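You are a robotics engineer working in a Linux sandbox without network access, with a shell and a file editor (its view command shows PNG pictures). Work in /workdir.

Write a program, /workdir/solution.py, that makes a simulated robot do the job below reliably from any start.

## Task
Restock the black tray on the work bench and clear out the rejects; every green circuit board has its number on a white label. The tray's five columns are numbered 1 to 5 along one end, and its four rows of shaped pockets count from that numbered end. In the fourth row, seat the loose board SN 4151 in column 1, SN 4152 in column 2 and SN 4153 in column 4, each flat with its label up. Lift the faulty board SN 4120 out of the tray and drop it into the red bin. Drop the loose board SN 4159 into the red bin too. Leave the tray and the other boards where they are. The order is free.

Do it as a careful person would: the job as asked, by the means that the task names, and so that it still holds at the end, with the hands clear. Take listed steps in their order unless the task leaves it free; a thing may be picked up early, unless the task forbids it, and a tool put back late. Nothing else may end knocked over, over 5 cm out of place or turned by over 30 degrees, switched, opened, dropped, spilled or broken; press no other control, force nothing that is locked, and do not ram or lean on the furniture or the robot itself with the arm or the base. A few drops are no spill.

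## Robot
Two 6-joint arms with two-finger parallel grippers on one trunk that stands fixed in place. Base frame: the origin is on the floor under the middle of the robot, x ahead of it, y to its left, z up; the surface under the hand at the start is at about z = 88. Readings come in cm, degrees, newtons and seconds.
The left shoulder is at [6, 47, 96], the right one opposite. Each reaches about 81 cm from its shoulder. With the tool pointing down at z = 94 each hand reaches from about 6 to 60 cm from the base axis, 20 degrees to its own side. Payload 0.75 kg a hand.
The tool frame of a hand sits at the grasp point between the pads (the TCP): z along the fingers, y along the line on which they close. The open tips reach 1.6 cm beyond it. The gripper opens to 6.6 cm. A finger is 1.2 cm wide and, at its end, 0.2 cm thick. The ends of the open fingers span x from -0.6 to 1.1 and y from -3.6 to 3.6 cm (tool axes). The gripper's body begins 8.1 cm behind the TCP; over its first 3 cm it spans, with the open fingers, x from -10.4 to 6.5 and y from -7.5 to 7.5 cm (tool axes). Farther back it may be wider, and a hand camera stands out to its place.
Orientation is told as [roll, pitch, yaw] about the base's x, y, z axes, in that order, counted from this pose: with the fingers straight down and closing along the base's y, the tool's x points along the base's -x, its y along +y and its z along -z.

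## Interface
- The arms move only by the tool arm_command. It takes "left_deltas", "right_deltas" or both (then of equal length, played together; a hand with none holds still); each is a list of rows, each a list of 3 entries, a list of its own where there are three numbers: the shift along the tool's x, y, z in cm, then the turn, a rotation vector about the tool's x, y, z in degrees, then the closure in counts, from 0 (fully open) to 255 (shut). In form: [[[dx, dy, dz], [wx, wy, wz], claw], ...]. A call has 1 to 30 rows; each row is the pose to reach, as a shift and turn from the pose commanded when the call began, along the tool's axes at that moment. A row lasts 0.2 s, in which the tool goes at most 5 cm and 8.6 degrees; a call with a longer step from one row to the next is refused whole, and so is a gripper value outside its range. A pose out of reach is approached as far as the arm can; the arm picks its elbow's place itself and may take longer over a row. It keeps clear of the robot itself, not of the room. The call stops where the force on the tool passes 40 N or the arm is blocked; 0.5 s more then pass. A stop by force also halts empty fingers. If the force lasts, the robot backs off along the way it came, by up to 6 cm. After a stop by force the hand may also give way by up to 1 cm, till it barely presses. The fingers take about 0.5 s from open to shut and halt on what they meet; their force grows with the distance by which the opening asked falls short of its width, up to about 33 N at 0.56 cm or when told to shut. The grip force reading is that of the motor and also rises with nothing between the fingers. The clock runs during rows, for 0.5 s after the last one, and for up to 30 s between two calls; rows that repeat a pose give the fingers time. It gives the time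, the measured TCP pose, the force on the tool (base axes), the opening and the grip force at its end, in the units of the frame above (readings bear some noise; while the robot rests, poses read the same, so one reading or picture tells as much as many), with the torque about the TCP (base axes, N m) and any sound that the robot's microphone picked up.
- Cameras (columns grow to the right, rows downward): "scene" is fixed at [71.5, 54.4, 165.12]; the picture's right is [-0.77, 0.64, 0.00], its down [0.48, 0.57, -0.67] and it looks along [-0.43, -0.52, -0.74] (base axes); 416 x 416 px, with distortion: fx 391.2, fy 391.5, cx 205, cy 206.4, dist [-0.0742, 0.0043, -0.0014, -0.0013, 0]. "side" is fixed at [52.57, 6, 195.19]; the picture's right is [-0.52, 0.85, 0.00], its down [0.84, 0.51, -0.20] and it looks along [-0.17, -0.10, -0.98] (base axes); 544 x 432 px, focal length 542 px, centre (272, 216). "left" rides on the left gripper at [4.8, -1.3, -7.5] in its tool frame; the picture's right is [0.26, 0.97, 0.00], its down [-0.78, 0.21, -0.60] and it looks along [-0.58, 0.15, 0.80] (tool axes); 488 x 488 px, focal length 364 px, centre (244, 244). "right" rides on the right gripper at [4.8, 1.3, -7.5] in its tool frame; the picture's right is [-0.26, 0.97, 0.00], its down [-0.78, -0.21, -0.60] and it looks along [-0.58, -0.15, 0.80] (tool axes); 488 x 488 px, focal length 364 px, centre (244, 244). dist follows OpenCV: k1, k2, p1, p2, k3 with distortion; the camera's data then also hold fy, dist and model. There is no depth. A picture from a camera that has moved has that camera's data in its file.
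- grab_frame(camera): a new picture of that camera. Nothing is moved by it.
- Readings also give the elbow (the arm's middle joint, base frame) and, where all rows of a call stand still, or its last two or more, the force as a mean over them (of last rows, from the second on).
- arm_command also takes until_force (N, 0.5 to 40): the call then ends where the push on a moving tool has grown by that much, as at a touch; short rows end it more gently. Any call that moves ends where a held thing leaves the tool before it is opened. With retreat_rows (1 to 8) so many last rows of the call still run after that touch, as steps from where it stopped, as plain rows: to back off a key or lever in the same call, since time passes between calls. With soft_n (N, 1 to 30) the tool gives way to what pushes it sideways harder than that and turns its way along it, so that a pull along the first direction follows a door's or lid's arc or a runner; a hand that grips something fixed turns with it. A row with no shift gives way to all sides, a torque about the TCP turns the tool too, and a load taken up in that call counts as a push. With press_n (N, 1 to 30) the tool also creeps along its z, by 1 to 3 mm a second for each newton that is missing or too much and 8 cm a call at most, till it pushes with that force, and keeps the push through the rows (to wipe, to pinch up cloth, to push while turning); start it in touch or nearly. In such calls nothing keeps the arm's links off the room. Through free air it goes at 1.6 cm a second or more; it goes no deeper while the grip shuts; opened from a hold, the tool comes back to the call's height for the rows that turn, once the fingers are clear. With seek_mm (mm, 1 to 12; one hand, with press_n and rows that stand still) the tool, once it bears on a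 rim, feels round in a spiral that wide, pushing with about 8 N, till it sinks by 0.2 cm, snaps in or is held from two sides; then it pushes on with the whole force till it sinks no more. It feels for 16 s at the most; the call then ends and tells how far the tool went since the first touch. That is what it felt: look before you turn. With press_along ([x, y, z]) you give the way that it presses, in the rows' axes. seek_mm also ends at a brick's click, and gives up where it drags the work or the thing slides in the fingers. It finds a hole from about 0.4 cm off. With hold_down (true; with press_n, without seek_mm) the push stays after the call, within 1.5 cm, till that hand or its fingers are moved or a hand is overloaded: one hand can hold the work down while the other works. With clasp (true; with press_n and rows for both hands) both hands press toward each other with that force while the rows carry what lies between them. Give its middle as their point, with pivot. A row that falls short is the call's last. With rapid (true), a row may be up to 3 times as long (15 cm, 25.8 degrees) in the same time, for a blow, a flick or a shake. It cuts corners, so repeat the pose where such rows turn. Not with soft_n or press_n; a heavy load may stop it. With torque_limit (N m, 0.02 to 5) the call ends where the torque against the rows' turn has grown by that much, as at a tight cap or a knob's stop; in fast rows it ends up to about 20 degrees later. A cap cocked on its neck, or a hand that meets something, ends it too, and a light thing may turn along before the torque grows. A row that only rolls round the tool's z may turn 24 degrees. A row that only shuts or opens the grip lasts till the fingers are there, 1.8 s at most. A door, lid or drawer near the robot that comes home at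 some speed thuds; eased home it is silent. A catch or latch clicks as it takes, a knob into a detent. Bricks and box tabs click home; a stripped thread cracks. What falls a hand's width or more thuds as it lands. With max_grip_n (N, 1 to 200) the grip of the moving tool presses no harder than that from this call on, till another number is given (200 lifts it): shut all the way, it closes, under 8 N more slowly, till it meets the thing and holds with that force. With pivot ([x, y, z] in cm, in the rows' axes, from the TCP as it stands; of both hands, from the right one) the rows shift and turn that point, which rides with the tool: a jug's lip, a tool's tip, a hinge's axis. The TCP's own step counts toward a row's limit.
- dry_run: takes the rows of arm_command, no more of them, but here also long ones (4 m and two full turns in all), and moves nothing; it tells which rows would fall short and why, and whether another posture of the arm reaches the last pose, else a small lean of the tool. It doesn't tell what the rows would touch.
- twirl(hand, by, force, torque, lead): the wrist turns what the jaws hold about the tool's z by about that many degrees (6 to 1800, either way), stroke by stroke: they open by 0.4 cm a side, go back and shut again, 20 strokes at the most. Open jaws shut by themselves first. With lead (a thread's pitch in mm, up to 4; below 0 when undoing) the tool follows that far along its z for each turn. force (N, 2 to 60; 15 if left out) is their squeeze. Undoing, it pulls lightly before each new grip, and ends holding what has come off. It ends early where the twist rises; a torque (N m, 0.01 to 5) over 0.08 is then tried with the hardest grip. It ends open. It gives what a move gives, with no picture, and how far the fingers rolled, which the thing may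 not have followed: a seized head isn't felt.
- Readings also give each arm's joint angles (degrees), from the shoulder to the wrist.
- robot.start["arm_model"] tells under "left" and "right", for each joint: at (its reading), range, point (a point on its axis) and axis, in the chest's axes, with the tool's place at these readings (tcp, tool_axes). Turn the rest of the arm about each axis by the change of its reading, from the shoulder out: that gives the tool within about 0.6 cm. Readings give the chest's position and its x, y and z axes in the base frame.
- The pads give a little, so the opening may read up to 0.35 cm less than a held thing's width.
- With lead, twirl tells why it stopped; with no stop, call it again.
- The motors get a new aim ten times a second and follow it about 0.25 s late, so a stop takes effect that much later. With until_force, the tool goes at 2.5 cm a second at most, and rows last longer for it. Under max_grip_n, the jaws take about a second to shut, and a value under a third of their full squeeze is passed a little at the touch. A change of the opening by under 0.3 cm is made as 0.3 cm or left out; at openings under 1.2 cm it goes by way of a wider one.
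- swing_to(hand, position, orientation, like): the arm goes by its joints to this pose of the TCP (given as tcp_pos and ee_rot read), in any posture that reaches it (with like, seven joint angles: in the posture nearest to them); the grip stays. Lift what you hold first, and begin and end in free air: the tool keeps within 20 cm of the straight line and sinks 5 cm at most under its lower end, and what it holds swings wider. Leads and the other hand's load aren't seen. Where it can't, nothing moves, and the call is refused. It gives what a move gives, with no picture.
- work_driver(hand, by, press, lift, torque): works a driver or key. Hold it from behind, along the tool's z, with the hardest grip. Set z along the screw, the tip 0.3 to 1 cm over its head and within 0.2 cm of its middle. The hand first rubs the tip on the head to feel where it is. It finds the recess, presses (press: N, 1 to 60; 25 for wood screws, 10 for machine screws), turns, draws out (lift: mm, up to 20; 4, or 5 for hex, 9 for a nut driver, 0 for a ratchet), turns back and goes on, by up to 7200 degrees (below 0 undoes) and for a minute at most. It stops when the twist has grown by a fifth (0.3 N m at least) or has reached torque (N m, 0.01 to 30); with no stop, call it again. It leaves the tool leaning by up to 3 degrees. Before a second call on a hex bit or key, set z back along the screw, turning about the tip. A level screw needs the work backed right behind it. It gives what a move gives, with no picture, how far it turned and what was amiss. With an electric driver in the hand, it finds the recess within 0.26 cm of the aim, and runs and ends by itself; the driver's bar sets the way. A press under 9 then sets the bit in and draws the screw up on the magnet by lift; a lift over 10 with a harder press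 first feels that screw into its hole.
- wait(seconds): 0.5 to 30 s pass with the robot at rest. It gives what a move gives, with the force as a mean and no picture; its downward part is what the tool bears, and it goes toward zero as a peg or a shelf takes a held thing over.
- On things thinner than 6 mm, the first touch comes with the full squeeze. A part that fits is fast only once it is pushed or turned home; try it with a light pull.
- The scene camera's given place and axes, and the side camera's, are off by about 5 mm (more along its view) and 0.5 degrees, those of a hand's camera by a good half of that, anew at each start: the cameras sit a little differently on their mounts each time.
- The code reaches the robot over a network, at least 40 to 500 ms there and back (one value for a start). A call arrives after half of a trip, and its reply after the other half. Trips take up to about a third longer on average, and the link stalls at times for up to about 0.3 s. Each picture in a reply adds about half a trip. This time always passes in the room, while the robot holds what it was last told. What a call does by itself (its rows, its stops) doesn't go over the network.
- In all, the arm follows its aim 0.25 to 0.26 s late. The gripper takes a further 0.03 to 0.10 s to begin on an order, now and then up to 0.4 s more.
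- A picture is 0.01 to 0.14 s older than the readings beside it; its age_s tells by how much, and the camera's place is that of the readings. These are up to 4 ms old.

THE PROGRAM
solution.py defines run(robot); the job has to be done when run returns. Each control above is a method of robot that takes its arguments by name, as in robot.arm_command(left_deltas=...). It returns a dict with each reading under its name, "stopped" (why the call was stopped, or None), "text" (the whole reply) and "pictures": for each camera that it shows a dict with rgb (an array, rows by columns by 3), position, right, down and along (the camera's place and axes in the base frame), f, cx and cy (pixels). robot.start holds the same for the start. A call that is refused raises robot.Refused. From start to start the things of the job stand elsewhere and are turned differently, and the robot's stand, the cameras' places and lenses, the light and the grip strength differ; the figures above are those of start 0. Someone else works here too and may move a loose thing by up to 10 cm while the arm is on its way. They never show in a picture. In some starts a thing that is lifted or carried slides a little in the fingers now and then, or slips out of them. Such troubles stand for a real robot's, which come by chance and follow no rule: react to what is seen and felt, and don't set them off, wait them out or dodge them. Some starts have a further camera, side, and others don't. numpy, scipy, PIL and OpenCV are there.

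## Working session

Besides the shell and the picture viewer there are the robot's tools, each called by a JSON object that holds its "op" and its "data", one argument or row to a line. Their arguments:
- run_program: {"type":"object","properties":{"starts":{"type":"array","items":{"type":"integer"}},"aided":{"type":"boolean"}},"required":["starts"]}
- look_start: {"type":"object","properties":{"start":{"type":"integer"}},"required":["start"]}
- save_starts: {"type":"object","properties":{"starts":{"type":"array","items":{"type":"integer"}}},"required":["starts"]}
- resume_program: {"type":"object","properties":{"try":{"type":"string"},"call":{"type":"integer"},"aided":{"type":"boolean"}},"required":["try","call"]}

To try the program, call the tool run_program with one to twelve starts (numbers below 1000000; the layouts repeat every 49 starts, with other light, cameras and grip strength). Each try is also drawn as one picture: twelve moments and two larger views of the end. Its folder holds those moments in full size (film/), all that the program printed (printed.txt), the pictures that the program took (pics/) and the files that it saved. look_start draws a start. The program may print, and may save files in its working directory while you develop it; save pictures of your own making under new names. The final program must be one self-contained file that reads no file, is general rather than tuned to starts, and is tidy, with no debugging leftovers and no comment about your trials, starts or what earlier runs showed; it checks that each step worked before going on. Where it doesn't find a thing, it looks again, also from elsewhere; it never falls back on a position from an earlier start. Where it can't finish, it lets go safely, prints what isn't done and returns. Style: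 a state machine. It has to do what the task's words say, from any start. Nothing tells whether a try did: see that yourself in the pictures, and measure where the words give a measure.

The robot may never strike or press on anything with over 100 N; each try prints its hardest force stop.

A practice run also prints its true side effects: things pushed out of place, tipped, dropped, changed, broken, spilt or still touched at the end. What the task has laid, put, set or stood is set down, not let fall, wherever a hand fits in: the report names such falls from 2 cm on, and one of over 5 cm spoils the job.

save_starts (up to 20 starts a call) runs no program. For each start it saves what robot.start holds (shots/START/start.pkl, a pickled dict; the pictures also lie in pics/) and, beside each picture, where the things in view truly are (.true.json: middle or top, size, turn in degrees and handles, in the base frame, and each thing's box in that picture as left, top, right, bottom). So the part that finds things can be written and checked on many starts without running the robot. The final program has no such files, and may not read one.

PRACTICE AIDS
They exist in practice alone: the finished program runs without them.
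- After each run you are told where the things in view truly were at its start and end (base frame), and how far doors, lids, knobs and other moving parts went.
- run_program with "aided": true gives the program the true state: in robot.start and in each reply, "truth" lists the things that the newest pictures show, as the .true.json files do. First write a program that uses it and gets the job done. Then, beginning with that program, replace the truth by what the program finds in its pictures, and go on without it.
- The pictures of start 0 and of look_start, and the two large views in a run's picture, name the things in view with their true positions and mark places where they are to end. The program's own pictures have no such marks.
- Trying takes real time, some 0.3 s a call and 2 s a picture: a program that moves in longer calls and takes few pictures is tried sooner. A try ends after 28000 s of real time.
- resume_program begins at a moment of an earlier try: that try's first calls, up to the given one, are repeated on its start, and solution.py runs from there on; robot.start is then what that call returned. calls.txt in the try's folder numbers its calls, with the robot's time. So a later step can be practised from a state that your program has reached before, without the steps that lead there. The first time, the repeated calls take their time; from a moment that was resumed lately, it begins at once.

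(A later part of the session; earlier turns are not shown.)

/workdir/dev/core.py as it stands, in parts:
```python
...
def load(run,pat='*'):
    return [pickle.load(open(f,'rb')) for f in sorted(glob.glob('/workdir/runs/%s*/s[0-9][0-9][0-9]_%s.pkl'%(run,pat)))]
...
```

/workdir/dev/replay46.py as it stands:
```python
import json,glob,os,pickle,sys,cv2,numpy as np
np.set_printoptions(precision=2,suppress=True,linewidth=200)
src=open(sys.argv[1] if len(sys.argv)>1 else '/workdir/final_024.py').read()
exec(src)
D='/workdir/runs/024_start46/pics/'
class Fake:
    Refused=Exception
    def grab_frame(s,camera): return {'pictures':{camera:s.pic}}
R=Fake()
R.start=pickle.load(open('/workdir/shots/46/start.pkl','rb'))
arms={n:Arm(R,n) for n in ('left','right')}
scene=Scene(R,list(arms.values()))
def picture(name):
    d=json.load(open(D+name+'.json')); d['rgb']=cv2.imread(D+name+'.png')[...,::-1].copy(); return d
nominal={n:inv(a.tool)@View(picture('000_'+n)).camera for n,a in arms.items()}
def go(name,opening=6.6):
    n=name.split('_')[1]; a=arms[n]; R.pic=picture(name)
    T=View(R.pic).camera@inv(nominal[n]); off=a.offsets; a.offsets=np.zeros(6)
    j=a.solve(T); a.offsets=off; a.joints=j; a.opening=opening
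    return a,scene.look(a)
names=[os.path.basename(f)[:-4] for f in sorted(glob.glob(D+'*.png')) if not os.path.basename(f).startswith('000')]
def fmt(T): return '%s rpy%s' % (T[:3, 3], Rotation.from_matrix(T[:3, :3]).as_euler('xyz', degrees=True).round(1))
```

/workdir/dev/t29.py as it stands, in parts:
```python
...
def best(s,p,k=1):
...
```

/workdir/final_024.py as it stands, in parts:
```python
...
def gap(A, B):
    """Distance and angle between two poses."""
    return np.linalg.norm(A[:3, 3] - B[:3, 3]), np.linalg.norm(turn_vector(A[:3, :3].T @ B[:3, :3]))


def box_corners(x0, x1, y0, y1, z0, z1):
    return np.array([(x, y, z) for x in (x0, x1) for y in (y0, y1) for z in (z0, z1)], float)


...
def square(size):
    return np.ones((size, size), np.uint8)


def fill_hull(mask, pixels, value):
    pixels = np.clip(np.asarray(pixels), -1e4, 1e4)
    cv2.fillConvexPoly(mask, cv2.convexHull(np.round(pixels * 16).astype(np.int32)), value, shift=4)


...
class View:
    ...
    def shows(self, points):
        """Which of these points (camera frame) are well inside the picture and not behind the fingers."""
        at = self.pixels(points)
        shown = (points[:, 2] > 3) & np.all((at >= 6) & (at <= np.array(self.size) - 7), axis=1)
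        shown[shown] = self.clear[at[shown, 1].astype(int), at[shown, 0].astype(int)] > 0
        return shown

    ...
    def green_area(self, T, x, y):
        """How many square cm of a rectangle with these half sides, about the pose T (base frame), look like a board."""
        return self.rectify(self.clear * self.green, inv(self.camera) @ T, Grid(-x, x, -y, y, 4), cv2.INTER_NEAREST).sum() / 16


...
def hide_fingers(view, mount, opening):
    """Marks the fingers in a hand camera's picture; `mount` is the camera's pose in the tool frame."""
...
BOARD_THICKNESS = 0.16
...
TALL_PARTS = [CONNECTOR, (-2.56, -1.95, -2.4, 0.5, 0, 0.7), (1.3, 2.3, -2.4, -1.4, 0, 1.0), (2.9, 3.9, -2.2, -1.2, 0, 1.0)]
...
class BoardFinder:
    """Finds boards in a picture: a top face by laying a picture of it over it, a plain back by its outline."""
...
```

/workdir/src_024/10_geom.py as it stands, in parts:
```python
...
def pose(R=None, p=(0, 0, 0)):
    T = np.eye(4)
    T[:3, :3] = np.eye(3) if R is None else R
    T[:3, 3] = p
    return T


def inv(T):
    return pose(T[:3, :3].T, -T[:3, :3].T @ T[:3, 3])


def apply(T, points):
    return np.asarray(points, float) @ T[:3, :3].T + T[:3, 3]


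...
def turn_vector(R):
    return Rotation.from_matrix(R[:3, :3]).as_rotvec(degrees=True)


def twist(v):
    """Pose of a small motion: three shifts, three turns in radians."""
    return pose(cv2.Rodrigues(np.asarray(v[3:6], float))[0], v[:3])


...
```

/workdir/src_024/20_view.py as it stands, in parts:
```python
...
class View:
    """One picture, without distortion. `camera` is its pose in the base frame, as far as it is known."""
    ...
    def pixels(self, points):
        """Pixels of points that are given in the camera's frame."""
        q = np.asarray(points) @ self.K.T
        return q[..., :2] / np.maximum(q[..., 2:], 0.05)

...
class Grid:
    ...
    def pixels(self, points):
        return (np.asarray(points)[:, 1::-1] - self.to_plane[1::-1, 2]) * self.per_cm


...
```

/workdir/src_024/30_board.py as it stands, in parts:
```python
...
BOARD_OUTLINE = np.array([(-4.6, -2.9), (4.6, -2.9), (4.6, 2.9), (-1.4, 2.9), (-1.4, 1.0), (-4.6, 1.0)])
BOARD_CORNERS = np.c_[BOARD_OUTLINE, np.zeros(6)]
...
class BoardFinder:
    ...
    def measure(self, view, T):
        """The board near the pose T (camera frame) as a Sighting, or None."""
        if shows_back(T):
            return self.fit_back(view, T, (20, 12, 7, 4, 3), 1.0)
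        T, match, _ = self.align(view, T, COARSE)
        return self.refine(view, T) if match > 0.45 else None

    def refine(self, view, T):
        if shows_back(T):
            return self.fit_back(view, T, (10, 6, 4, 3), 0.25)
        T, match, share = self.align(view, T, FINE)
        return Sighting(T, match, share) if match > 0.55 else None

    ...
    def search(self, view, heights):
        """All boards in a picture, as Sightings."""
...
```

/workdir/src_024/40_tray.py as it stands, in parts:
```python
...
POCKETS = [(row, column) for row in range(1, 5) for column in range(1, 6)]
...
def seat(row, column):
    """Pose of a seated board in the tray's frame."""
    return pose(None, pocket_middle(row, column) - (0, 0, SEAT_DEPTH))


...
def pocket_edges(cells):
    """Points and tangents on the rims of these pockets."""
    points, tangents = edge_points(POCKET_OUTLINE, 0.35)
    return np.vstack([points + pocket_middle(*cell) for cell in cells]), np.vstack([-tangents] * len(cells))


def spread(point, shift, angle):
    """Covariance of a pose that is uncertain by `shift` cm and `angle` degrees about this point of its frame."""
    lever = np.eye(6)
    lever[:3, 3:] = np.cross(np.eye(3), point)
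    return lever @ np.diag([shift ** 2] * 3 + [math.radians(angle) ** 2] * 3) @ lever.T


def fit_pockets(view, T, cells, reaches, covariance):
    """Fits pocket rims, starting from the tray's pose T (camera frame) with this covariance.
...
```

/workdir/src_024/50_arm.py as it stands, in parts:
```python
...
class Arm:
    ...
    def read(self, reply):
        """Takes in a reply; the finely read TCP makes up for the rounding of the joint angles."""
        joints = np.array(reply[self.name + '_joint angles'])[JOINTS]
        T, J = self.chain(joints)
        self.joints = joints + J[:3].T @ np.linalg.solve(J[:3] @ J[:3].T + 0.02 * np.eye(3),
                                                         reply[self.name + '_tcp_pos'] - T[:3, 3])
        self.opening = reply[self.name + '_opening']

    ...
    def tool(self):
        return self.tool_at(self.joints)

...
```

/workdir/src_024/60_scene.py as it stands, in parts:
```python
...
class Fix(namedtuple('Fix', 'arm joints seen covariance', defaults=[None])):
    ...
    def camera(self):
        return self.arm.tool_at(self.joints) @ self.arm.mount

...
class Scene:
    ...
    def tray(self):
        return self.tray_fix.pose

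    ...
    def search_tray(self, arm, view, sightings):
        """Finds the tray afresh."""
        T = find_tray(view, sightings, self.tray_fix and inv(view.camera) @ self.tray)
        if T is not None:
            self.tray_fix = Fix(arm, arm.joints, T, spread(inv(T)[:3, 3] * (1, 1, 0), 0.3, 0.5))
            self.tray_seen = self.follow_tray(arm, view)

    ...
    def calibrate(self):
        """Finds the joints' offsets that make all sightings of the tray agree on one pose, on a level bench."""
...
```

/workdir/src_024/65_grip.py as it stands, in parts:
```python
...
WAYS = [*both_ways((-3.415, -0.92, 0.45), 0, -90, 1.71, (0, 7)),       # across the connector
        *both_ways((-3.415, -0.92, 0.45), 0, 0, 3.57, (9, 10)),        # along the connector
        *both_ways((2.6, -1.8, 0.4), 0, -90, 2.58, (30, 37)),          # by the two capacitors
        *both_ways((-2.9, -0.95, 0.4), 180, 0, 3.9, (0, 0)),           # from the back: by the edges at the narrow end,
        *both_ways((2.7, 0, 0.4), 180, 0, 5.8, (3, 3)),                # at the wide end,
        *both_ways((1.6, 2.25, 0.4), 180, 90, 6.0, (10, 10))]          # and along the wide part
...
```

```bash
cd /workdir && cat > dev/t46.py <<'E'
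exec(open('/workdir/dev/replay46.py').read())
for n in names[:2]: go(n)
a,v=go('011_left'); scene.search_tray(a,v,scene.search(v))
for n in names[3:13]:
    a,v=go(n)
    if not scene.tray_seen: scene.search_tray(a,v,scene.search(v))
    if scene.tray_seen: scene.tray_fixes.append(scene.tray_fix); scene.calibrate()
    print(n,scene.tray_seen,fmt(scene.tray))
def rep(n,op=6.6,pk=(4,1)):
    a,v=go(n,op); S=scene.tray@seat(*pk)
    s=scene.finder.refine(v,inv(v.camera)@S) or scene.finder.measure(v,inv(v.camera)@S)
    print(n,scene.tray_seen,'seat',fmt(S),'| board rel',s and fmt(inv(S)@v.camera@s.pose), s and '%.2f'%s.match)
    return v
for n in ('157_right','159_right'): rep(n)
rep('198_right',2.1)
for n in ('207_right','210_right','251_right'): rep(n)
for n,op in (('257_left',6.6),('266_left',6.6),('269_left',2.9),('274_left',2.9),('278_left',2.9)): rep(n,op,(4,5))
pickle.dump((scene.tray_fix[1:],),open('/tmp/fix46.pkl','wb'))
ims=[]
for n,op in (('294_right',6.6),('296_right',6.6),('298_right',6.6),('300_right',6.6),('304_right',2.9),('306_right',2.9),('316_right',6.6),('318_right',6.6),('320_right',6.6)):
    v=rep(n,op)
    im=v.rgb[...,::-1].astype(np.uint8).copy(); P=apply(inv(v.camera)@scene.tray,pocket_edges(POCKETS)[0])
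    im=np.clip(im*1.5,0,255).astype(np.uint8)
    for p in v.pixels(P[P[:,2]>2]):
        if 0<=p[0]<487 and 0<=p[1]<487: cv2.circle(im,(int(round(p[0])),int(round(p[1]))),1,(0,255,255),-1)
    ims.append(im)
cv2.imwrite('/workdir/v/s46b.png',np.hstack(ims[:3]))
E
python3 dev/t46.py
```

```text
014_left True [58.85 -1.69 92.31] rpy[-0.  -0.   1.1]
017_left True [58.59 -1.78 92.34] rpy[-0.1  0.1  0.1]
021_left True [58.8  -1.71 92.29] rpy[-0.   0.2  0.2]
023_left True [58.78 -1.74 92.28] rpy[-0.   0.2  0.2]
027_left True [58.77 -1.76 92.4 ] rpy[ 0.2 -0.2  0.4]
033_right True [58.91 -1.43 92.45] rpy[-0.   0.   0.6]
037_right True [58.92 -1.42 92.5 ] rpy[-0.1 -0.   0.6]
039_right True [58.85 -1.39 92.61] rpy[-0.2 -0.1  0.5]
042_right True [58.75 -1.37 92.61] rpy[-0.1 -0.1  0.4]
046_right True [58.72 -1.34 92.52] rpy[0.1 0.2 0.5]
157_right True seat [ 41.43 -16.27  91.52] rpy[-0.4 -0.2  0.5] | board rel None None
159_right True seat [ 41.41 -16.28  91.6 ] rpy[-0.5  0.2  0.3] | board rel None None
198_right True seat [ 41.36 -16.26  91.59] rpy[-0.5  0.4  0.3] | board rel [ 0.07 -0.08 -0.21] rpy[ 0.5 -0.4 -0.3] 0.91
207_right True seat [ 41.38 -16.29  91.54] rpy[-0.4  0.2  0.3] | board rel [ 0.05 -0.03 -0.11] rpy[ 0.2 -0.  -0.4] 0.91
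210_right True seat [ 41.38 -16.28  91.61] rpy[-0.3 -0.   0.3] | board rel [ 0.07 -0.06 -0.15] rpy[ 0.1 -0.2 -0.3] 0.89
251_right True seat [ 41.35 -16.31  91.56] rpy[-0.3 -0.1  0.3] | board rel [ 0.06 -0.02 -0.12] rpy[ 0.1  0.2 -0.4] 0.87
257_left True seat [41.25 13.18 91.57] rpy[-0.1  0.2  0.5] | board rel [-0.03  0.03 -0.09] rpy[0.3 0.1 0.3] 0.90
266_left True seat [41.22 13.2  91.48] rpy[-0.1  0.2  0.4] | board rel [-0.05  0.05 -0.04] rpy[0.3 0.3 0.2] 0.90
269_left True seat [41.24 13.2  91.46] rpy[-0.1  0.2  0.4] | board rel [-0.03  0.04 -0.09] rpy[0.3 0.1 0.3] 0.87
274_left True seat [41.23 13.2  91.46] rpy[-0.1  0.1  0.4] | board rel [-0.04  0.04 -0.1 ] rpy[ 0.3 -0.   0.3] 0.86
278_left True seat [41.22 13.22 91.47] rpy[-0.1  0.1  0.4] | board rel [-0.01  0.04 -0.12] rpy[ 0.  -0.1  0.2] 0.84
294_right True seat [ 41.35 -16.28  91.5 ] rpy[-0.7  0.   0.4] | board rel [ 0.06 -0.04 -0.11] rpy[ 1.3  0.5 -0.4] 0.91
296_right True seat [ 41.35 -16.31  91.52] rpy[-1.  -0.1  0.4] | board rel [ 0.06 -0.03 -0.13] rpy[ 1.4  0.5 -0.4] 0.91
298_right True seat [ 41.36 -16.3   91.57] rpy[-1.   0.   0.3] | board rel [ 0.07 -0.05 -0.16] rpy[ 0.9 -0.1 -0.4] 0.91
300_right True seat [ 41.35 -16.3   91.6 ] rpy[-0.9  0.2  0.2] | board rel [ 0.07 -0.06 -0.18] rpy[ 0.8 -0.1 -0.3] 0.92
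304_right True seat [ 41.35 -16.27  91.59] rpy[-0.8  0.2  0.2] | board rel [ 0.08 -0.07 -0.19] rpy[ 0.6 -0.4 -0.3] 0.89
306_right True seat [ 41.37 -16.27  91.57] rpy[-0.7  0.2  0.2] | board rel [ 0.08 -0.07 -0.19] rpy[ 0.5 -0.4 -0.3] 0.87
316_right True seat [ 41.36 -16.28  91.53] rpy[-1.1  0.1  0.4] | board rel [ 0.06 -0.03 -0.12] rpy[ 1.4  0.4 -0.4] 0.91
318_right True seat [ 41.36 -16.3   91.53] rpy[-1.3  0.   0.4] | board rel [ 0.06 -0.03 -0.16] rpy[ 1.7  0.3 -0.4] 0.91
320_right True seat [ 41.36 -16.28  91.55] rpy[-1.2  0.   0.3] | board rel [ 0.06 -0.05 -0.14] rpy[ 1.2 -0.1 -0.4] 0.91
```

```bash
cd /workdir && python3 - <<'E'
s=open('dev/t46.py').read()
s=s.replace("pickle.dump((scene.tray_fix[1:],),open('/tmp/fix46.pkl','wb'))\n","""a=arms['left']; v=View(picture('278_left')); cam=a.tool@a.mount; S=scene.tray@seat(4,5)
a.load=inv(a.tool)@S; a.way=WAYS[0]
for n in ('281_left','284_left'):
    go(n,1.6); print(n,scene.tray_seen,fmt(scene.tray@seat(4,1)))
a.load=None
go('289_left',2.65); print('289',scene.tray_seen,fmt(scene.tray@seat(4,1)))
""")
open('dev/t46.py','w').write(s)
E
python3 dev/t46.py | tail -14
```

```text
274_left True seat [41.23 13.2  91.46] rpy[-0.1  0.1  0.4] | board rel [-0.04  0.04 -0.1 ] rpy[ 0.3 -0.   0.3] 0.86
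278_left True seat [41.22 13.22 91.47] rpy[-0.1  0.1  0.4] | board rel [-0.01  0.04 -0.12] rpy[ 0.  -0.1  0.2] 0.84
281_left True [ 41.45 -16.18  91.54] rpy[-0.1  0.1  0.4]
284_left True [ 41.31 -16.25  91.42] rpy[-0.1  0.2  0.4]
289 True [ 41.26 -16.18  91.45] rpy[-0.2  0.2  0.4]
294_right True seat [ 41.35 -16.29  91.51] rpy[-0.9  0.1  0.4] | board rel [ 0.06 -0.04 -0.12] rpy[ 1.4  0.5 -0.4] 0.91
296_right True seat [ 41.35 -16.31  91.53] rpy[-1.2 -0.1  0.4] | board rel [ 0.06 -0.03 -0.13] rpy[ 1.6  0.5 -0.4] 0.91
298_right True seat [ 41.36 -16.3   91.57] rpy[-1.1  0.1  0.3] | board rel [ 0.07 -0.05 -0.16] rpy[ 1.  -0.1 -0.4] 0.91
300_right True seat [ 41.35 -16.3   91.59] rpy[-1.   0.2  0.2] | board rel [ 0.07 -0.06 -0.17] rpy[ 0.9 -0.1 -0.3] 0.92
304_right True seat [ 41.35 -16.27  91.57] rpy[-0.9  0.1  0.2] | board rel [ 0.07 -0.06 -0.18] rpy[ 0.8 -0.3 -0.3] 0.89
306_right True seat [ 41.38 -16.29  91.54] rpy[-1.1  0.   0.3] | board rel [ 0.07 -0.06 -0.15] rpy[ 0.9 -0.3 -0.3] 0.87
316_right True seat [ 41.36 -16.28  91.54] rpy[-1.4  0.   0.4] | board rel [ 0.06 -0.03 -0.14] rpy[ 1.7  0.4 -0.4] 0.91
318_right True seat [ 41.36 -16.3   91.54] rpy[-1.5  0.   0.4] | board rel [ 0.07 -0.02 -0.17] rpy[ 1.9  0.3 -0.4] 0.91
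320_right True seat [ 41.36 -16.28  91.54] rpy[-1.4  0.   0.3] | board rel [ 0.06 -0.04 -0.12] rpy[ 1.4 -0.  -0.4] 0.91
```

View /workdir/v/s46b.png

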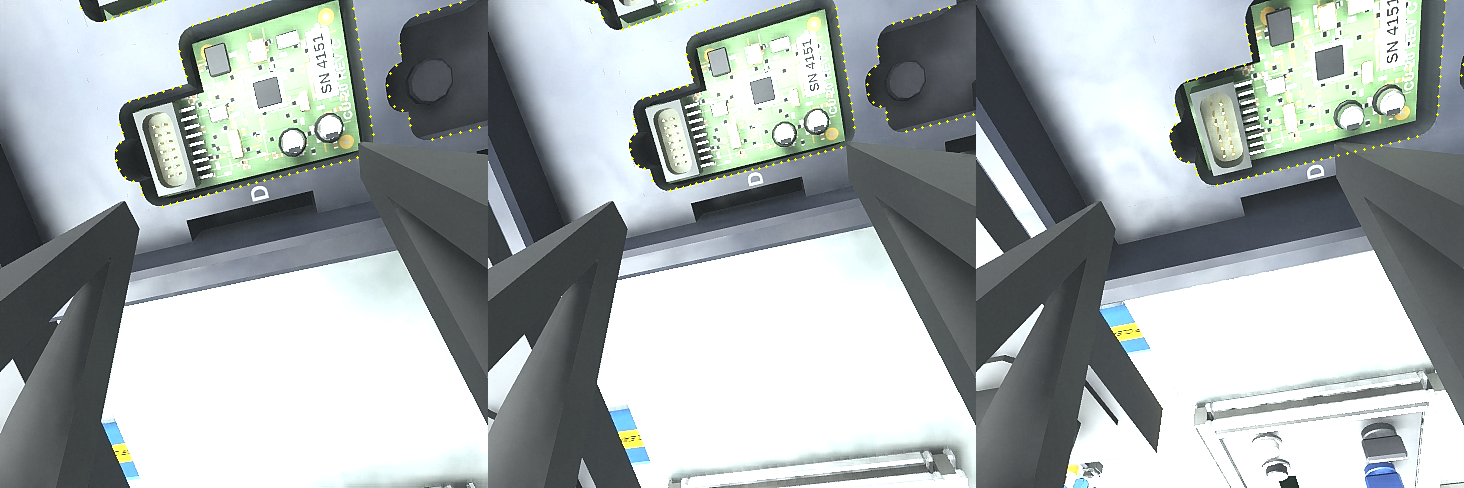

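```bash
cd /workdir && cat > dev/t46b.py <<'E'
s=open('/workdir/dev/t46.py').read()
exec(s[:s.index('ims=[]')].replace('print(','(lambda *a: None)('))
fix0=scene.tray_fix; rng=np.random.default_rng(0)
def rel(n,op=6.6):
    a,v=go(n,op); S=scene.tray@seat(4,1)
    s=scene.finder.refine(v,inv(v.camera)@B0) 
    c=apply(inv(S)@v.camera@s.pose,BOARD_CORNERS)
    return '%s %d z%+.2f xy%.2f r%+.1f p%+.1f'%(n[:3],scene.tray_seen,c[np.abs(c[:,2]).argmax(),2],np.abs(c[:,:2]-BOARD_OUTLINE).max(),*turn_vector(inv(S)@v.camera@s.pose)[:2])
B0=scene.tray@seat(4,1)
for k in range(24):
    d=np.r_[rng.normal(0,.35,3),np.radians(rng.normal(0,.6,3))]
    P=pose(None,(-17,15,0))
    scene.tray_fix=fix0._replace(seen=fix0.seen@P@twist(d)@inv(P))
    e=(inv(B0)@scene.tray@seat(4,1))[:3,3]
    print(e,' | '.join(rel(n,op) for n,op in (('294_right',6.6),('296_right',6.6),('300_right',6.6),('306_right',2.9))))
E
python3 dev/t46b.py
```

```text
[ 0.16 -0.05  0.19] 294 1 z-0.23 xy0.08 r+1.3 p+0.6 | 296 1 z-0.25 xy0.08 r+1.5 p+0.6 | 300 1 z-0.21 xy0.08 r+1.0 p+0.0 | 306 1 z-0.20 xy0.08 r+1.2 p-0.2
[0.48 0.32 0.14] 294 1 z-0.24 xy0.08 r+1.5 p+0.5 | 296 1 z-0.26 xy0.08 r+1.7 p+0.5 | 300 1 z-0.21 xy0.08 r+1.2 p+0.0 | 306 1 z-0.20 xy0.08 r+1.3 p-0.2
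[-0.91 -0.08 -0.21] 294 0 z+0.22 xy1.07 r+1.1 p+0.7 | 296 0 z+0.21 xy1.07 r+1.0 p+0.6 | 300 0 z+0.20 xy1.08 r+0.5 p+0.2 | 306 0 z+0.18 xy1.10 r+0.5 p-0.2
[ 0.26  0.38 -0.47] 294 1 z-0.19 xy0.08 r+0.6 p+0.7 | 296 1 z-0.21 xy0.08 r+0.9 p+0.8 | 300 1 z-0.21 xy0.09 r+0.7 p+0.0 | 306 1 z-0.21 xy0.08 r+1.0 p-0.2
[0.39 0.02 0.02] 294 1 z+0.49 xy0.21 r+0.7 p+0.3 | 296 1 z+0.43 xy0.20 r-0.0 p+0.0 | 300 0 z+0.50 xy0.22 r-0.5 p-0.3 | 306 0 z+0.50 xy0.20 r-0.5 p-0.7
[-0.25 -0.07 -0.22] 294 1 z+0.49 xy0.36 r-0.5 p+0.1 | 296 1 z+0.51 xy0.33 r-1.1 p+0.1 | 300 0 z+0.58 xy0.35 r-1.5 p-0.3 | 306 0 z+0.58 xy0.36 r-1.6 p-0.7
[ 0.26 -0.03 -0.19] 294 1 z-0.18 xy0.09 r+0.4 p+0.9 | 296 1 z-0.20 xy0.08 r+0.7 p+0.8 | 300 1 z-0.21 xy0.09 r+0.6 p+0.0 | 306 1 z-0.21 xy0.08 r+0.9 p-0.2
[1.06 0.27 0.19] 294 0 z-0.36 xy1.00 r+0.9 p-0.5 | 296 0 z-0.36 xy1.00 r+0.7 p-0.7 | 300 0 z-0.34 xy0.99 r+0.3 p-1.0 | 306 0 z-0.39 xy0.97 r+0.3 p-1.4
[0.83 0.45 0.5 ] 294 0 z-0.68 xy0.73 r+1.4 p+0.4 | 296 0 z-0.65 xy0.73 r+1.3 p+0.2 | 300 0 z-0.59 xy0.72 r+0.8 p-0.1 | 306 0 z-0.65 xy0.70 r+0.8 p-0.5
[-0.64  0.15 -0.07] 294 1 z+0.58 xy0.36 r-1.0 p+0.5 | 296 1 z+0.57 xy0.33 r-1.7 p+0.3 | 300 0 z+0.60 xy0.35 r-2.1 p-0.1 | 306 0 z+0.60 xy0.36 r-2.1 p-0.4
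[-0.24 -0.41  0.76] 294 1 z-0.22 xy0.09 r+1.3 p+0.2 | 296 1 z-0.25 xy0.08 r+1.6 p+0.4 | 300 1 z-0.21 xy0.08 r+1.1 p-0.0 | 306 1 z-0.20 xy0.08 r+1.3 p-0.2
[0.77 0.44 0.91] 294 0 z-1.12 xy0.66 r+2.0 p+0.4 | 296 0 z-1.09 xy0.66 r+1.9 p+0.2 | 300 0 z-1.04 xy0.67 r+1.4 p-0.2 | 306 0 z-1.10 xy0.64 r+1.4 p-0.5
[ 0.65 -0.23  1.05] 294 1 z-0.25 xy0.08 r+1.6 p+0.5 | 296 1 z-0.27 xy0.08 r+1.8 p+0.5 | 300 1 z-0.21 xy0.08 r+1.2 p+0.0 | 306 1 z-0.20 xy0.08 r+1.3 p-0.2
[-0.32  0.7   0.26] 294 0 z-0.44 xy0.86 r+1.1 p+0.6 | 296 0 z-0.41 xy0.88 r+0.9 p+0.5 | 300 0 z-0.33 xy0.89 r+0.5 p+0.1 | 306 0 z-0.38 xy0.88 r+0.4 p-0.3
[ 0.09  0.24 -0.2 ] 294 1 z+0.43 xy0.25 r+0.0 p+1.8 | 296 1 z+0.47 xy0.20 r-0.5 p+0.4 | 300 0 z+0.50 xy0.22 r-1.0 p+0.0 | 306 0 z+0.49 xy0.20 r-1.0 p-0.3
[0.22 0.54 0.08] 294 0 z-0.23 xy0.77 r+1.1 p+0.2 | 296 1 z-0.25 xy0.13 r+1.5 p-1.7 | 300 1 z-0.32 xy0.14 r+0.7 p-1.0 | 306 1 z-0.27 xy0.13 r+0.4 p-0.9
[ 0.36 -0.22 -0.03] 294 1 z-0.27 xy0.09 r+2.1 p+0.2 | 296 1 z-0.29 xy0.09 r+2.1 p+0.3 | 300 1 z-0.20 xy0.08 r+1.4 p+0.0 | 306 1 z-0.19 xy0.08 r+1.4 p-0.2
[ 0.14 -0.39  0.7 ] 294 1 z-0.28 xy0.09 r+2.0 p+0.4 | 296 1 z-0.29 xy0.09 r+2.0 p+0.4 | 300 1 z-0.21 xy0.08 r+1.4 p+0.1 | 306 1 z-0.19 xy0.08 r+1.4 p-0.2
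[-0.72  0.14 -0.24] 294 0 z+0.22 xy0.90 r+0.6 p+0.4 | 296 0 z+0.21 xy0.90 r+0.5 p+0.3 | 300 0 z+0.21 xy0.91 r+0.0 p-0.1 | 306 0 z+0.21 xy0.93 r+0.0 p-0.4
[ 0.59 -0.26  0.27] 294 1 z-0.21 xy0.08 r+1.3 p+0.4 | 296 1 z-0.25 xy0.08 r+1.5 p+0.5 | 300 1 z-0.21 xy0.08 r+1.0 p-0.0 | 306 1 z-0.20 xy0.08 r+1.3 p-0.2
[0.04 0.29 0.47] 294 1 z-0.22 xy0.26 r+1.3 p+0.8 | 296 1 z-0.21 xy0.23 r+1.2 p+1.0 | 300 1 z-0.21 xy0.08 r+1.0 p+0.2 | 306 1 z-0.19 xy0.07 r+1.3 p-0.0
[-0.4   0.08  0.12] 294 1 z+0.49 xy0.36 r+0.5 p+0.5 | 296 1 z+0.47 xy0.33 r-0.4 p+0.1 | 300 0 z+0.53 xy0.35 r-0.9 p-0.2 | 306 0 z+0.53 xy0.36 r-0.9 p-0.6
[ 0.46  0.47 -0.33] 294 1 z-0.16 xy0.09 r+0.9 p+0.3 | 296 1 z-0.22 xy0.08 r+1.1 p+0.6 | 300 1 z-0.22 xy0.09 r+0.8 p-0.1 | 306 1 z-0.21 xy0.08 r+1.1 p-0.2
[-0.71  0.43 -0.01] 294 0 z-0.08 xy0.89 r+0.4 p+0.2 | 296 1 z+0.48 xy0.33 r-0.8 p+0.1 | 300 0 z+0.54 xy0.35 r-1.2 p-0.3 | 306 0 z+0.54 xy0.36 r-1.2 p-0.6
```

```bash
cd /workdir && cat > dev/t46c.py <<'E'
s=open('/workdir/dev/t46.py').read()
exec(s[:s.index('ims=[]')].replace('print(','(lambda *a: None)('))
import time
fix0=scene.tray_fix; rng=np.random.default_rng(0); B0=scene.tray@seat(4,1); T0=scene.tray
ims=[]
for n in ('294_right','296_right','300_right','157_right','159_right'):
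    scene.tray_fix=fix0
    a,v=go(n); T=inv(v.camera)@T0; eye=inv(T)[:3,3]
    cov=fix0.covariance+spread(eye*(1,1,0),.6,.9)+spread(eye*(1,1,0),.2,.2)
    res=[]; t=time.time()
    for d in itertools.product((-.5,0,.5),repeat=3):
        F,looked,found,post=fit_pockets(v,T@pose(None,d),POCKETS,(9,5,3),cov)
        res.append((found.sum(),looked.sum(),F))
    res.sort(key=lambda r:-r[0]); best=res[0][2]
    print(n,'%.2fs'%(time.time()-t))
    for f,l,F in res[:14]:
        E=inv(best@seat(4,1))@F@seat(4,1); print('   %d/%d'%(f,l),E[:3,3],turn_vector(E).round(1))
    if n=='294_right':
        wrong=next(F for f,l,F in res if (inv(best@seat(4,1))@F@seat(4,1))[2,3]<-.4)
        for F in (best,wrong):
            im=np.clip(v.rgb[...,::-1]*1.3,0,255).astype(np.uint8)[:244]; im=cv2.resize(im,None,fx=2,fy=2,interpolation=cv2.INTER_CUBIC); P=apply(F,pocket_edges(POCKETS)[0])
            for p in (v.pixels(P[P[:,2]>2])+.5)*2-.5: cv2.circle(im,(int(round(p[0])),int(round(p[1]))),2,(0,0,255),-1)
            ims.append(im)
cv2.imwrite('/workdir/v/s46c.png',np.vstack(ims))
E
python3 dev/t46c.py
```

```text
294_right 0.09s
   80/85 [ 0.  0. -0.] [0. 0. 0.]
   80/85 [ 0.  0. -0.] [ 0. -0.  0.]
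   71/93 [-0.29  0.17 -0.57] [ 1.6  0.3 -0.1]
   66/86 [ 0.14  0.16 -0.57] [ 1.3  0.3 -0.1]
   63/92 [-0.29  0.17 -0.55] [ 1.7  0.4 -0.1]
   58/91 [-0.18  0.16 -0.55] [ 1.2  0.5 -0.1]
   54/95 [-0.61  0.17 -0.55] [ 1.4  0.5 -0.1]
   53/84 [ 0.34  0.17 -0.55] [ 1.3  0.4 -0.1]
   48/108 [-0.58 -0.14 -1.38] [ 0.6  0.5 -0.2]
   39/91 [ 0.01 -0.26 -0.03] [ 0.8 -0.2  0. ]
   36/104 [-0.22 -0.27 -0.9 ] [ 0.2  0.4 -0.5]
   34/98 [-0.   -0.52 -0.  ] [ 0.6  0.1 -0.2]
   34/100 [ 0.25 -0.24 -1.02] [ 0.6  0.4 -0.2]
   27/78 [0.16 0.14 0.44] [ 0.6 -0.1  1.7]
296_right 0.10s
   94/109 [ 0.  0. -0.] [0. 0. 0.]
   93/109 [-0. -0.  0.] [ 0.  -0.1 -0. ]
   91/108 [ 0.11  0.12 -0.46] [ 0.9 -0.5 -0.3]
   86/111 [-0.26  0.13 -0.48] [ 1.3 -0.6 -0.3]
   86/111 [-0.26  0.13 -0.48] [ 1.3 -0.6 -0.3]
   86/111 [-0.26  0.13 -0.49] [ 1.4 -0.6 -0.3]
   82/106 [-0.02 -0.03  0.08] [-0.3 -0.8 -0.6]
   77/105 [ 0.18  0.13 -0.48] [ 1.1 -0.5 -0.3]
   72/114 [-0.49  0.13 -0.48] [ 1.2 -0.6 -0.3]
   69/105 [ 0.32  0.12 -0.46] [ 1.  -0.5 -0.3]
   66/121 [-0.09 -0.14 -1.37] [ 0.4  0.1 -0.4]
   61/118 [ 0.31 -0.14 -1.35] [ 0.2 -0.8 -0.3]
   58/123 [-0.47 -0.13 -1.4 ] [ 0.5 -0.4 -0.4]
   42/116 [ 0.2  -0.27 -0.86] [ 0.4 -0.5 -0.4]
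300_right 0.09s
   43/48 [ 0.  0. -0.] [0. 0. 0.]
   43/48 [-0.  0.  0.] [0.1 0.  0. ]
   43/48 [-0.    0.    0.01] [0.1 0.  0. ]
   43/48 [-0.    0.01  0.01] [0.1 0.1 0. ]
   35/52 [ 0.29  0.32 -0.66] [ 0.1 -1.1  0.1]
   34/52 [ 0.28  0.32 -0.64] [ 0.1 -0.9  0.1]
   33/60 [-0.32 -0.4  -0.84] [ 0.6 -0.4  0.1]
   32/48 [ 0.37 -0.36 -0.79] [ 0.3 -0.2  0.2]
   31/60 [-0.32 -0.4  -0.86] [ 0.5 -0.3  0.1]
   31/57 [-0.69  0.01  0.02] [ 0.3 -0.2  0. ]
   31/57 [-0.7   0.02  0.05] [ 0.4 -0.2  0. ]
   31/50 [ 0.04  0.54 -0.13] [ 0.2 -0.8  0.1]
   31/48 [ 0.36 -0.37 -0.79] [ 0.5 -0.5  0.3]
   30/50 [ 0.03  0.55 -0.1 ] [ 0.3 -0.8  0.1]
157_right 0.10s
   104/110 [ 0. -0. -0.] [0. 0. 0.]
   103/109 [-0. -0.  0.] [-0.  0.  0.]
   103/109 [-0. -0.  0.] [-0.1  0.   0. ]
   103/109 [-0. -0.  0.] [-0.   0.1  0. ]
   103/109 [-0. -0.  0.] [-0.1  0.   0. ]
   102/108 [-0.   -0.    0.01] [-0.1  0.1 -0. ]
   92/111 [ 0.01  0.01 -0.04] [0.2 0.6 0.2]
   71/113 [-0.36 -0.    0.  ] [-0.   0.1  0. ]
   68/115 [-0.52  0.   -0.01] [ 0.1  0.1 -0. ]
   64/119 [ 0.2  -0.07 -0.97] [ 0.8  0.4 -0. ]
   63/117 [-0.47  0.03 -0.12] [0.6 2.  0.5]
   55/121 [-0.17 -0.08 -1.02] [ 0.5  0.2 -0. ]
   49/97 [-0.2   0.25  0.96] [ 0.7  0.6 -0.1]
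   46/123 [-0.38 -0.09 -1.19] [ 0.3  0.8 -0.1]
159_right 0.09s
   43/46 [ 0.  0. -0.] [0. 0. 0.]
   42/46 [-0.  0.  0.] [0. 0. 0.]
   42/46 [-0.  0.  0.] [0. 0. 0.]
   42/46 [-0.    0.    0.01] [0.1 0.  0. ]
   42/46 [-0.    0.    0.01] [0.1 0.1 0. ]
   34/47 [0. 0. 0.] [-0.  -0.1  0. ]
   30/46 [ 0.01 -0.04 -0.21] [-0.6  0.1  0.2]
   25/45 [ 0.18 -0.19 -0.37] [ 0.1 -0.3  0.2]
   22/57 [-0.9   0.    0.01] [ 0.3 -0.1 -0.1]
   22/45 [0.26 0.01 0.02] [ 0.  -0.3  0.1]
   21/58 [-0.49 -0.48 -0.93] [ 0.5 -0.2 -0. ]
   19/52 [-0.56  0.02  0.04] [ 0.2 -0.3  0.2]
   19/52 [ 0.04  0.78 -0.11] [-0.  -0.7 -0.2]
   19/46 [ 0.21 -0.08 -0.43] [ 0.1 -0.4  0.1]
```

View /workdir/v/s46c.png

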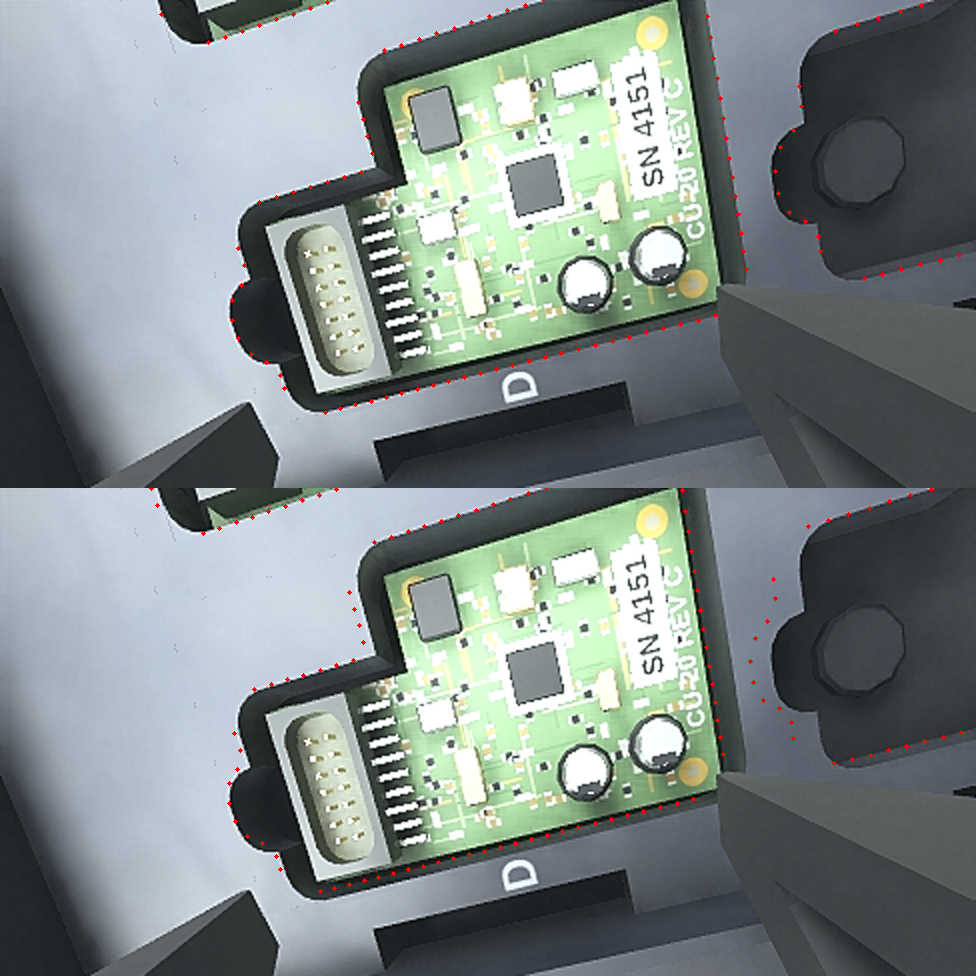

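```bash
cd /workdir && ls runs/*/rec.pkl | wc -l; ls runs/*/rec.pkl | sed 's/_start.*//' | uniq -c; nproc; cat > dev/lock.py <<'E'
import json,glob,os,pickle,sys,cv2,numpy as np,time
np.set_printoptions(precision=2,suppress=True,linewidth=200)
exec(open('/workdir/final_024.py').read())
cv2.setNumThreads(1)
finder=BoardFinder()
def view_of(d,r):
    pic=dict(r['pic']); pic['rgb']=cv2.imread(d+'/p%03d.png'%r['n'])[...,::-1].copy()
    v=View(pic); v.camera=r['tool']@r['mount']; hide_fingers(v,r['mount'],r['opening'])
    if r['load'] is not None:
        outline = np.vstack([np.c_[BOARD_OUTLINE, np.full(6, z)] for z in (0, -BOARD_THICKNESS)])
        hidden = np.zeros_like(v.clear)
        halves = [outline[[0, 1, 4, 5, 6, 7, 10, 11]], outline[[1, 2, 3, 4, 7, 8, 9, 10]]]
        for points in halves + [box_corners(*part) for part in TALL_PARTS]:
            fill_hull(hidden, v.pixels(apply(inv(r['mount']) @ r['load'], points)), 1)
        v.clear[cv2.dilate(hidden, square(9)) > 0] = 0
    return v
def one(d):
    out=[]
    recs=pickle.load(open(d+'/rec.pkl','rb'))
    for r in recs:
        if not r['tray_seen'] or r['tray0'] is None or r['load'] is not None: continue
        v=view_of(d,r); T=inv(v.camera)@r['tray']; eye=inv(T)[:3,3]
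        if eye[2]>24: continue
        cov=spread(eye*(1,1,0),.65,.95)
        cands=[]
        for s in itertools.product((-.4,0,.4),repeat=3):
            F,looked,found,post=fit_pockets(v,T@pose(None,s),POCKETS,(9,5,3),cov)
            if looked.sum()>=12 and found.sum()>max(30,.65*looked.sum()): cands.append((F,int(found.sum()),int(looked.sum())))
        # boards in pockets as a witness
        wit=[]
        for p in POCKETS:
            S=T@seat(*p)
            if v.shows(S[None,:3,3])[0] and np.linalg.norm(S[:3,3])<24 and v.green_area(r['tray']@seat(*p),4.2,2.5)>15:
                s=finder.refine(v,S)
                if s and s.match>.8 and gap(s.pose,S)[0]<1.2: wit.append((p,s.pose))
        out.append(dict(d=d,n=r['n'],state=r['state'],T=T,cands=cands,wit=wit))
    return out
if __name__=='__main__':
    from multiprocessing import Pool
    ds=[os.path.dirname(f) for f in sorted(glob.glob('/workdir/runs/02[235]*/rec.pkl')+glob.glob('/workdir/runs/01[017]*/rec.pkl'))]
    with Pool(os.cpu_count()) as P: res=sum(P.map(one,ds,1),[])
    pickle.dump(res,open('/tmp/lock.pkl','wb')); print(len(res))
E
time python3 dev/lock.py
```

```text
104
      1 runs/006
      4 runs/007
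      8 runs/008
     10 runs/009
     12 runs/010
     12 runs/011
     12 runs/012
      1 runs/013
      1 runs/014
      1 runs/015
      1 runs/016
     12 runs/017
      1 runs/018
      1 runs/019
      1 runs/020
      1 runs/021
     12 runs/022
     12 runs/023
      1 runs/025
2
2275
real	3m15.490s
user	6m10.466s
sys	0m3.629s
```

```bash
cd /workdir && cat > dev/lock2.py <<'E'
exec(open('/workdir/dev/lock.py').read().split("if __name__")[0])
res=pickle.load(open('/tmp/lock.pkl','rb'))
def foot(T): return apply(T,inv(T)[:3,3]*(1,1,0))
def dz(F,T):
    p=inv(T)[:3,3]*(1,1,0); return apply(inv(T)@F,p)-p
amb=0; zs=[]; bad=[]
for r in res:
    T=r['T']
    for p,B in r['wit']:
        z=(inv(T@seat(*p))@B)[2,3]; zs.append(z)
        if abs(z+.08)>.3: print('witness',r['d'][-11:],r['n'],r['state'],p,'%.2f'%z)
    if not r['cands']: continue
    best=max(r['cands'],key=lambda c:c[1]-.5*c[2])
    if np.linalg.norm(dz(best[0],T))>.25: print('other best',r['d'][-11:],r['n'],r['state'],dz(best[0],T),best[1:],[ '%.2f/%.2f'%((inv(T@seat(*p))@B)[2,3],(inv(best[0]@seat(*p))@B)[2,3]) for p,B in r['wit']])
    others=[c for c in r['cands'] if np.linalg.norm(dz(c[0],best[0]))>.3]
    amb+=bool(others)
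print(len(res),amb,len(zs),np.percentile(zs,[0,1,10,50,90,99,100]))
E
python3 dev/lock2.py | cut -c1-170 | tail -70
```

```text
other best 010_start17 19 approach [-0.01 -0.22 -0.19] (89, 135) []
other best 010_start20 16 calibrate [-0.43  0.01  0.03] (163, 178) []
other best /010_start4 19 approach [0.15 0.26 0.33] (68, 98) []
other best /010_start4 30 approach [-0.    0.12  0.23] (99, 111) []
other best /010_start5 65 inspect [0.09 0.54 0.14] (55, 59) []
other best /010_start5 66 prepare [ 0.   -0.11  0.52] (142, 150) ['0.16/-0.12']
other best /010_start9 91 inspect [0.38 0.01 0.03] (77, 83) ['-0.10/-0.12']
other best /010_start9 92 inspect [0.37 0.01 0.02] (137, 146) ['-0.11/-0.12', '-0.08/-0.10']
other best 011_start27 76 take [ 0.03 -0.2  -0.3 ] (101, 134) ['-0.11/0.16']
witness 011_start33 87 inspect (4, 1) 0.45
other best 011_start33 87 inspect [ 0.14 -0.15  0.54] (76, 82) ['0.45/-0.08']
witness 011_start33 88 prepare (4, 1) 0.41
other best 011_start33 88 prepare [ 0.11 -0.12  0.48] (106, 112) ['0.41/-0.06']
other best 017_start54 110 release [-0.11  0.17  0.21] (32, 34) []
witness 017_start54 155 inspect (4, 5) 0.93
witness 017_start54 157 approach (4, 5) 0.93
witness 017_start54 158 take (4, 5) 0.91
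other best 017_start56 165 take [ 0.04 -0.16 -0.25] (97, 120) ['-0.07/0.16']
witness 017_start56 170 inspect (4, 5) 0.95
witness 017_start56 172 approach (4, 5) 0.94
witness 017_start56 173 take (4, 5) 0.89
other best 017_start59 218 peer [-0.23  0.4  -0.44] (67, 91) []
other best 017_start67 40 take [-0.03 -0.18 -0.21] (132, 191) []
witness 017_start67 122 inspect (4, 5) 0.98
witness 017_start67 130 inspect (4, 5) 0.88
witness 017_start67 132 approach (4, 5) 0.87
witness 017_start67 133 take (4, 5) 0.88
witness 017_start67 134 take (4, 5) 0.87
witness 017_start67 135 take (4, 5) 0.86
other best 017_start70 42 take [ 0.18 -0.14 -0.47] (61, 75) []
other best 017_start86 67 approach [-0.18 -0.07  0.22] (61, 70) []
other best 017_start86 152 take [ 0.05 -0.18 -0.28] (64, 87) []
witness 017_start87 133 inspect (4, 5) 0.96
witness 017_start87 135 approach (4, 5) 0.92
other best 22_start130 10 calibrate [ 0.36 -0.01  0.11] (721, 753) ['-0.05/-0.09']
other best 22_start130 83 take [ 0.12 -0.2  -0.36] (72, 93) []
other best 025_start46 87 inspect [0.37 0.01 0.04] (83, 90) ['-0.12/-0.15']
2275 1041 1622 [-0.27 -0.22 -0.13 -0.09 -0.06  0.13  0.98]
```

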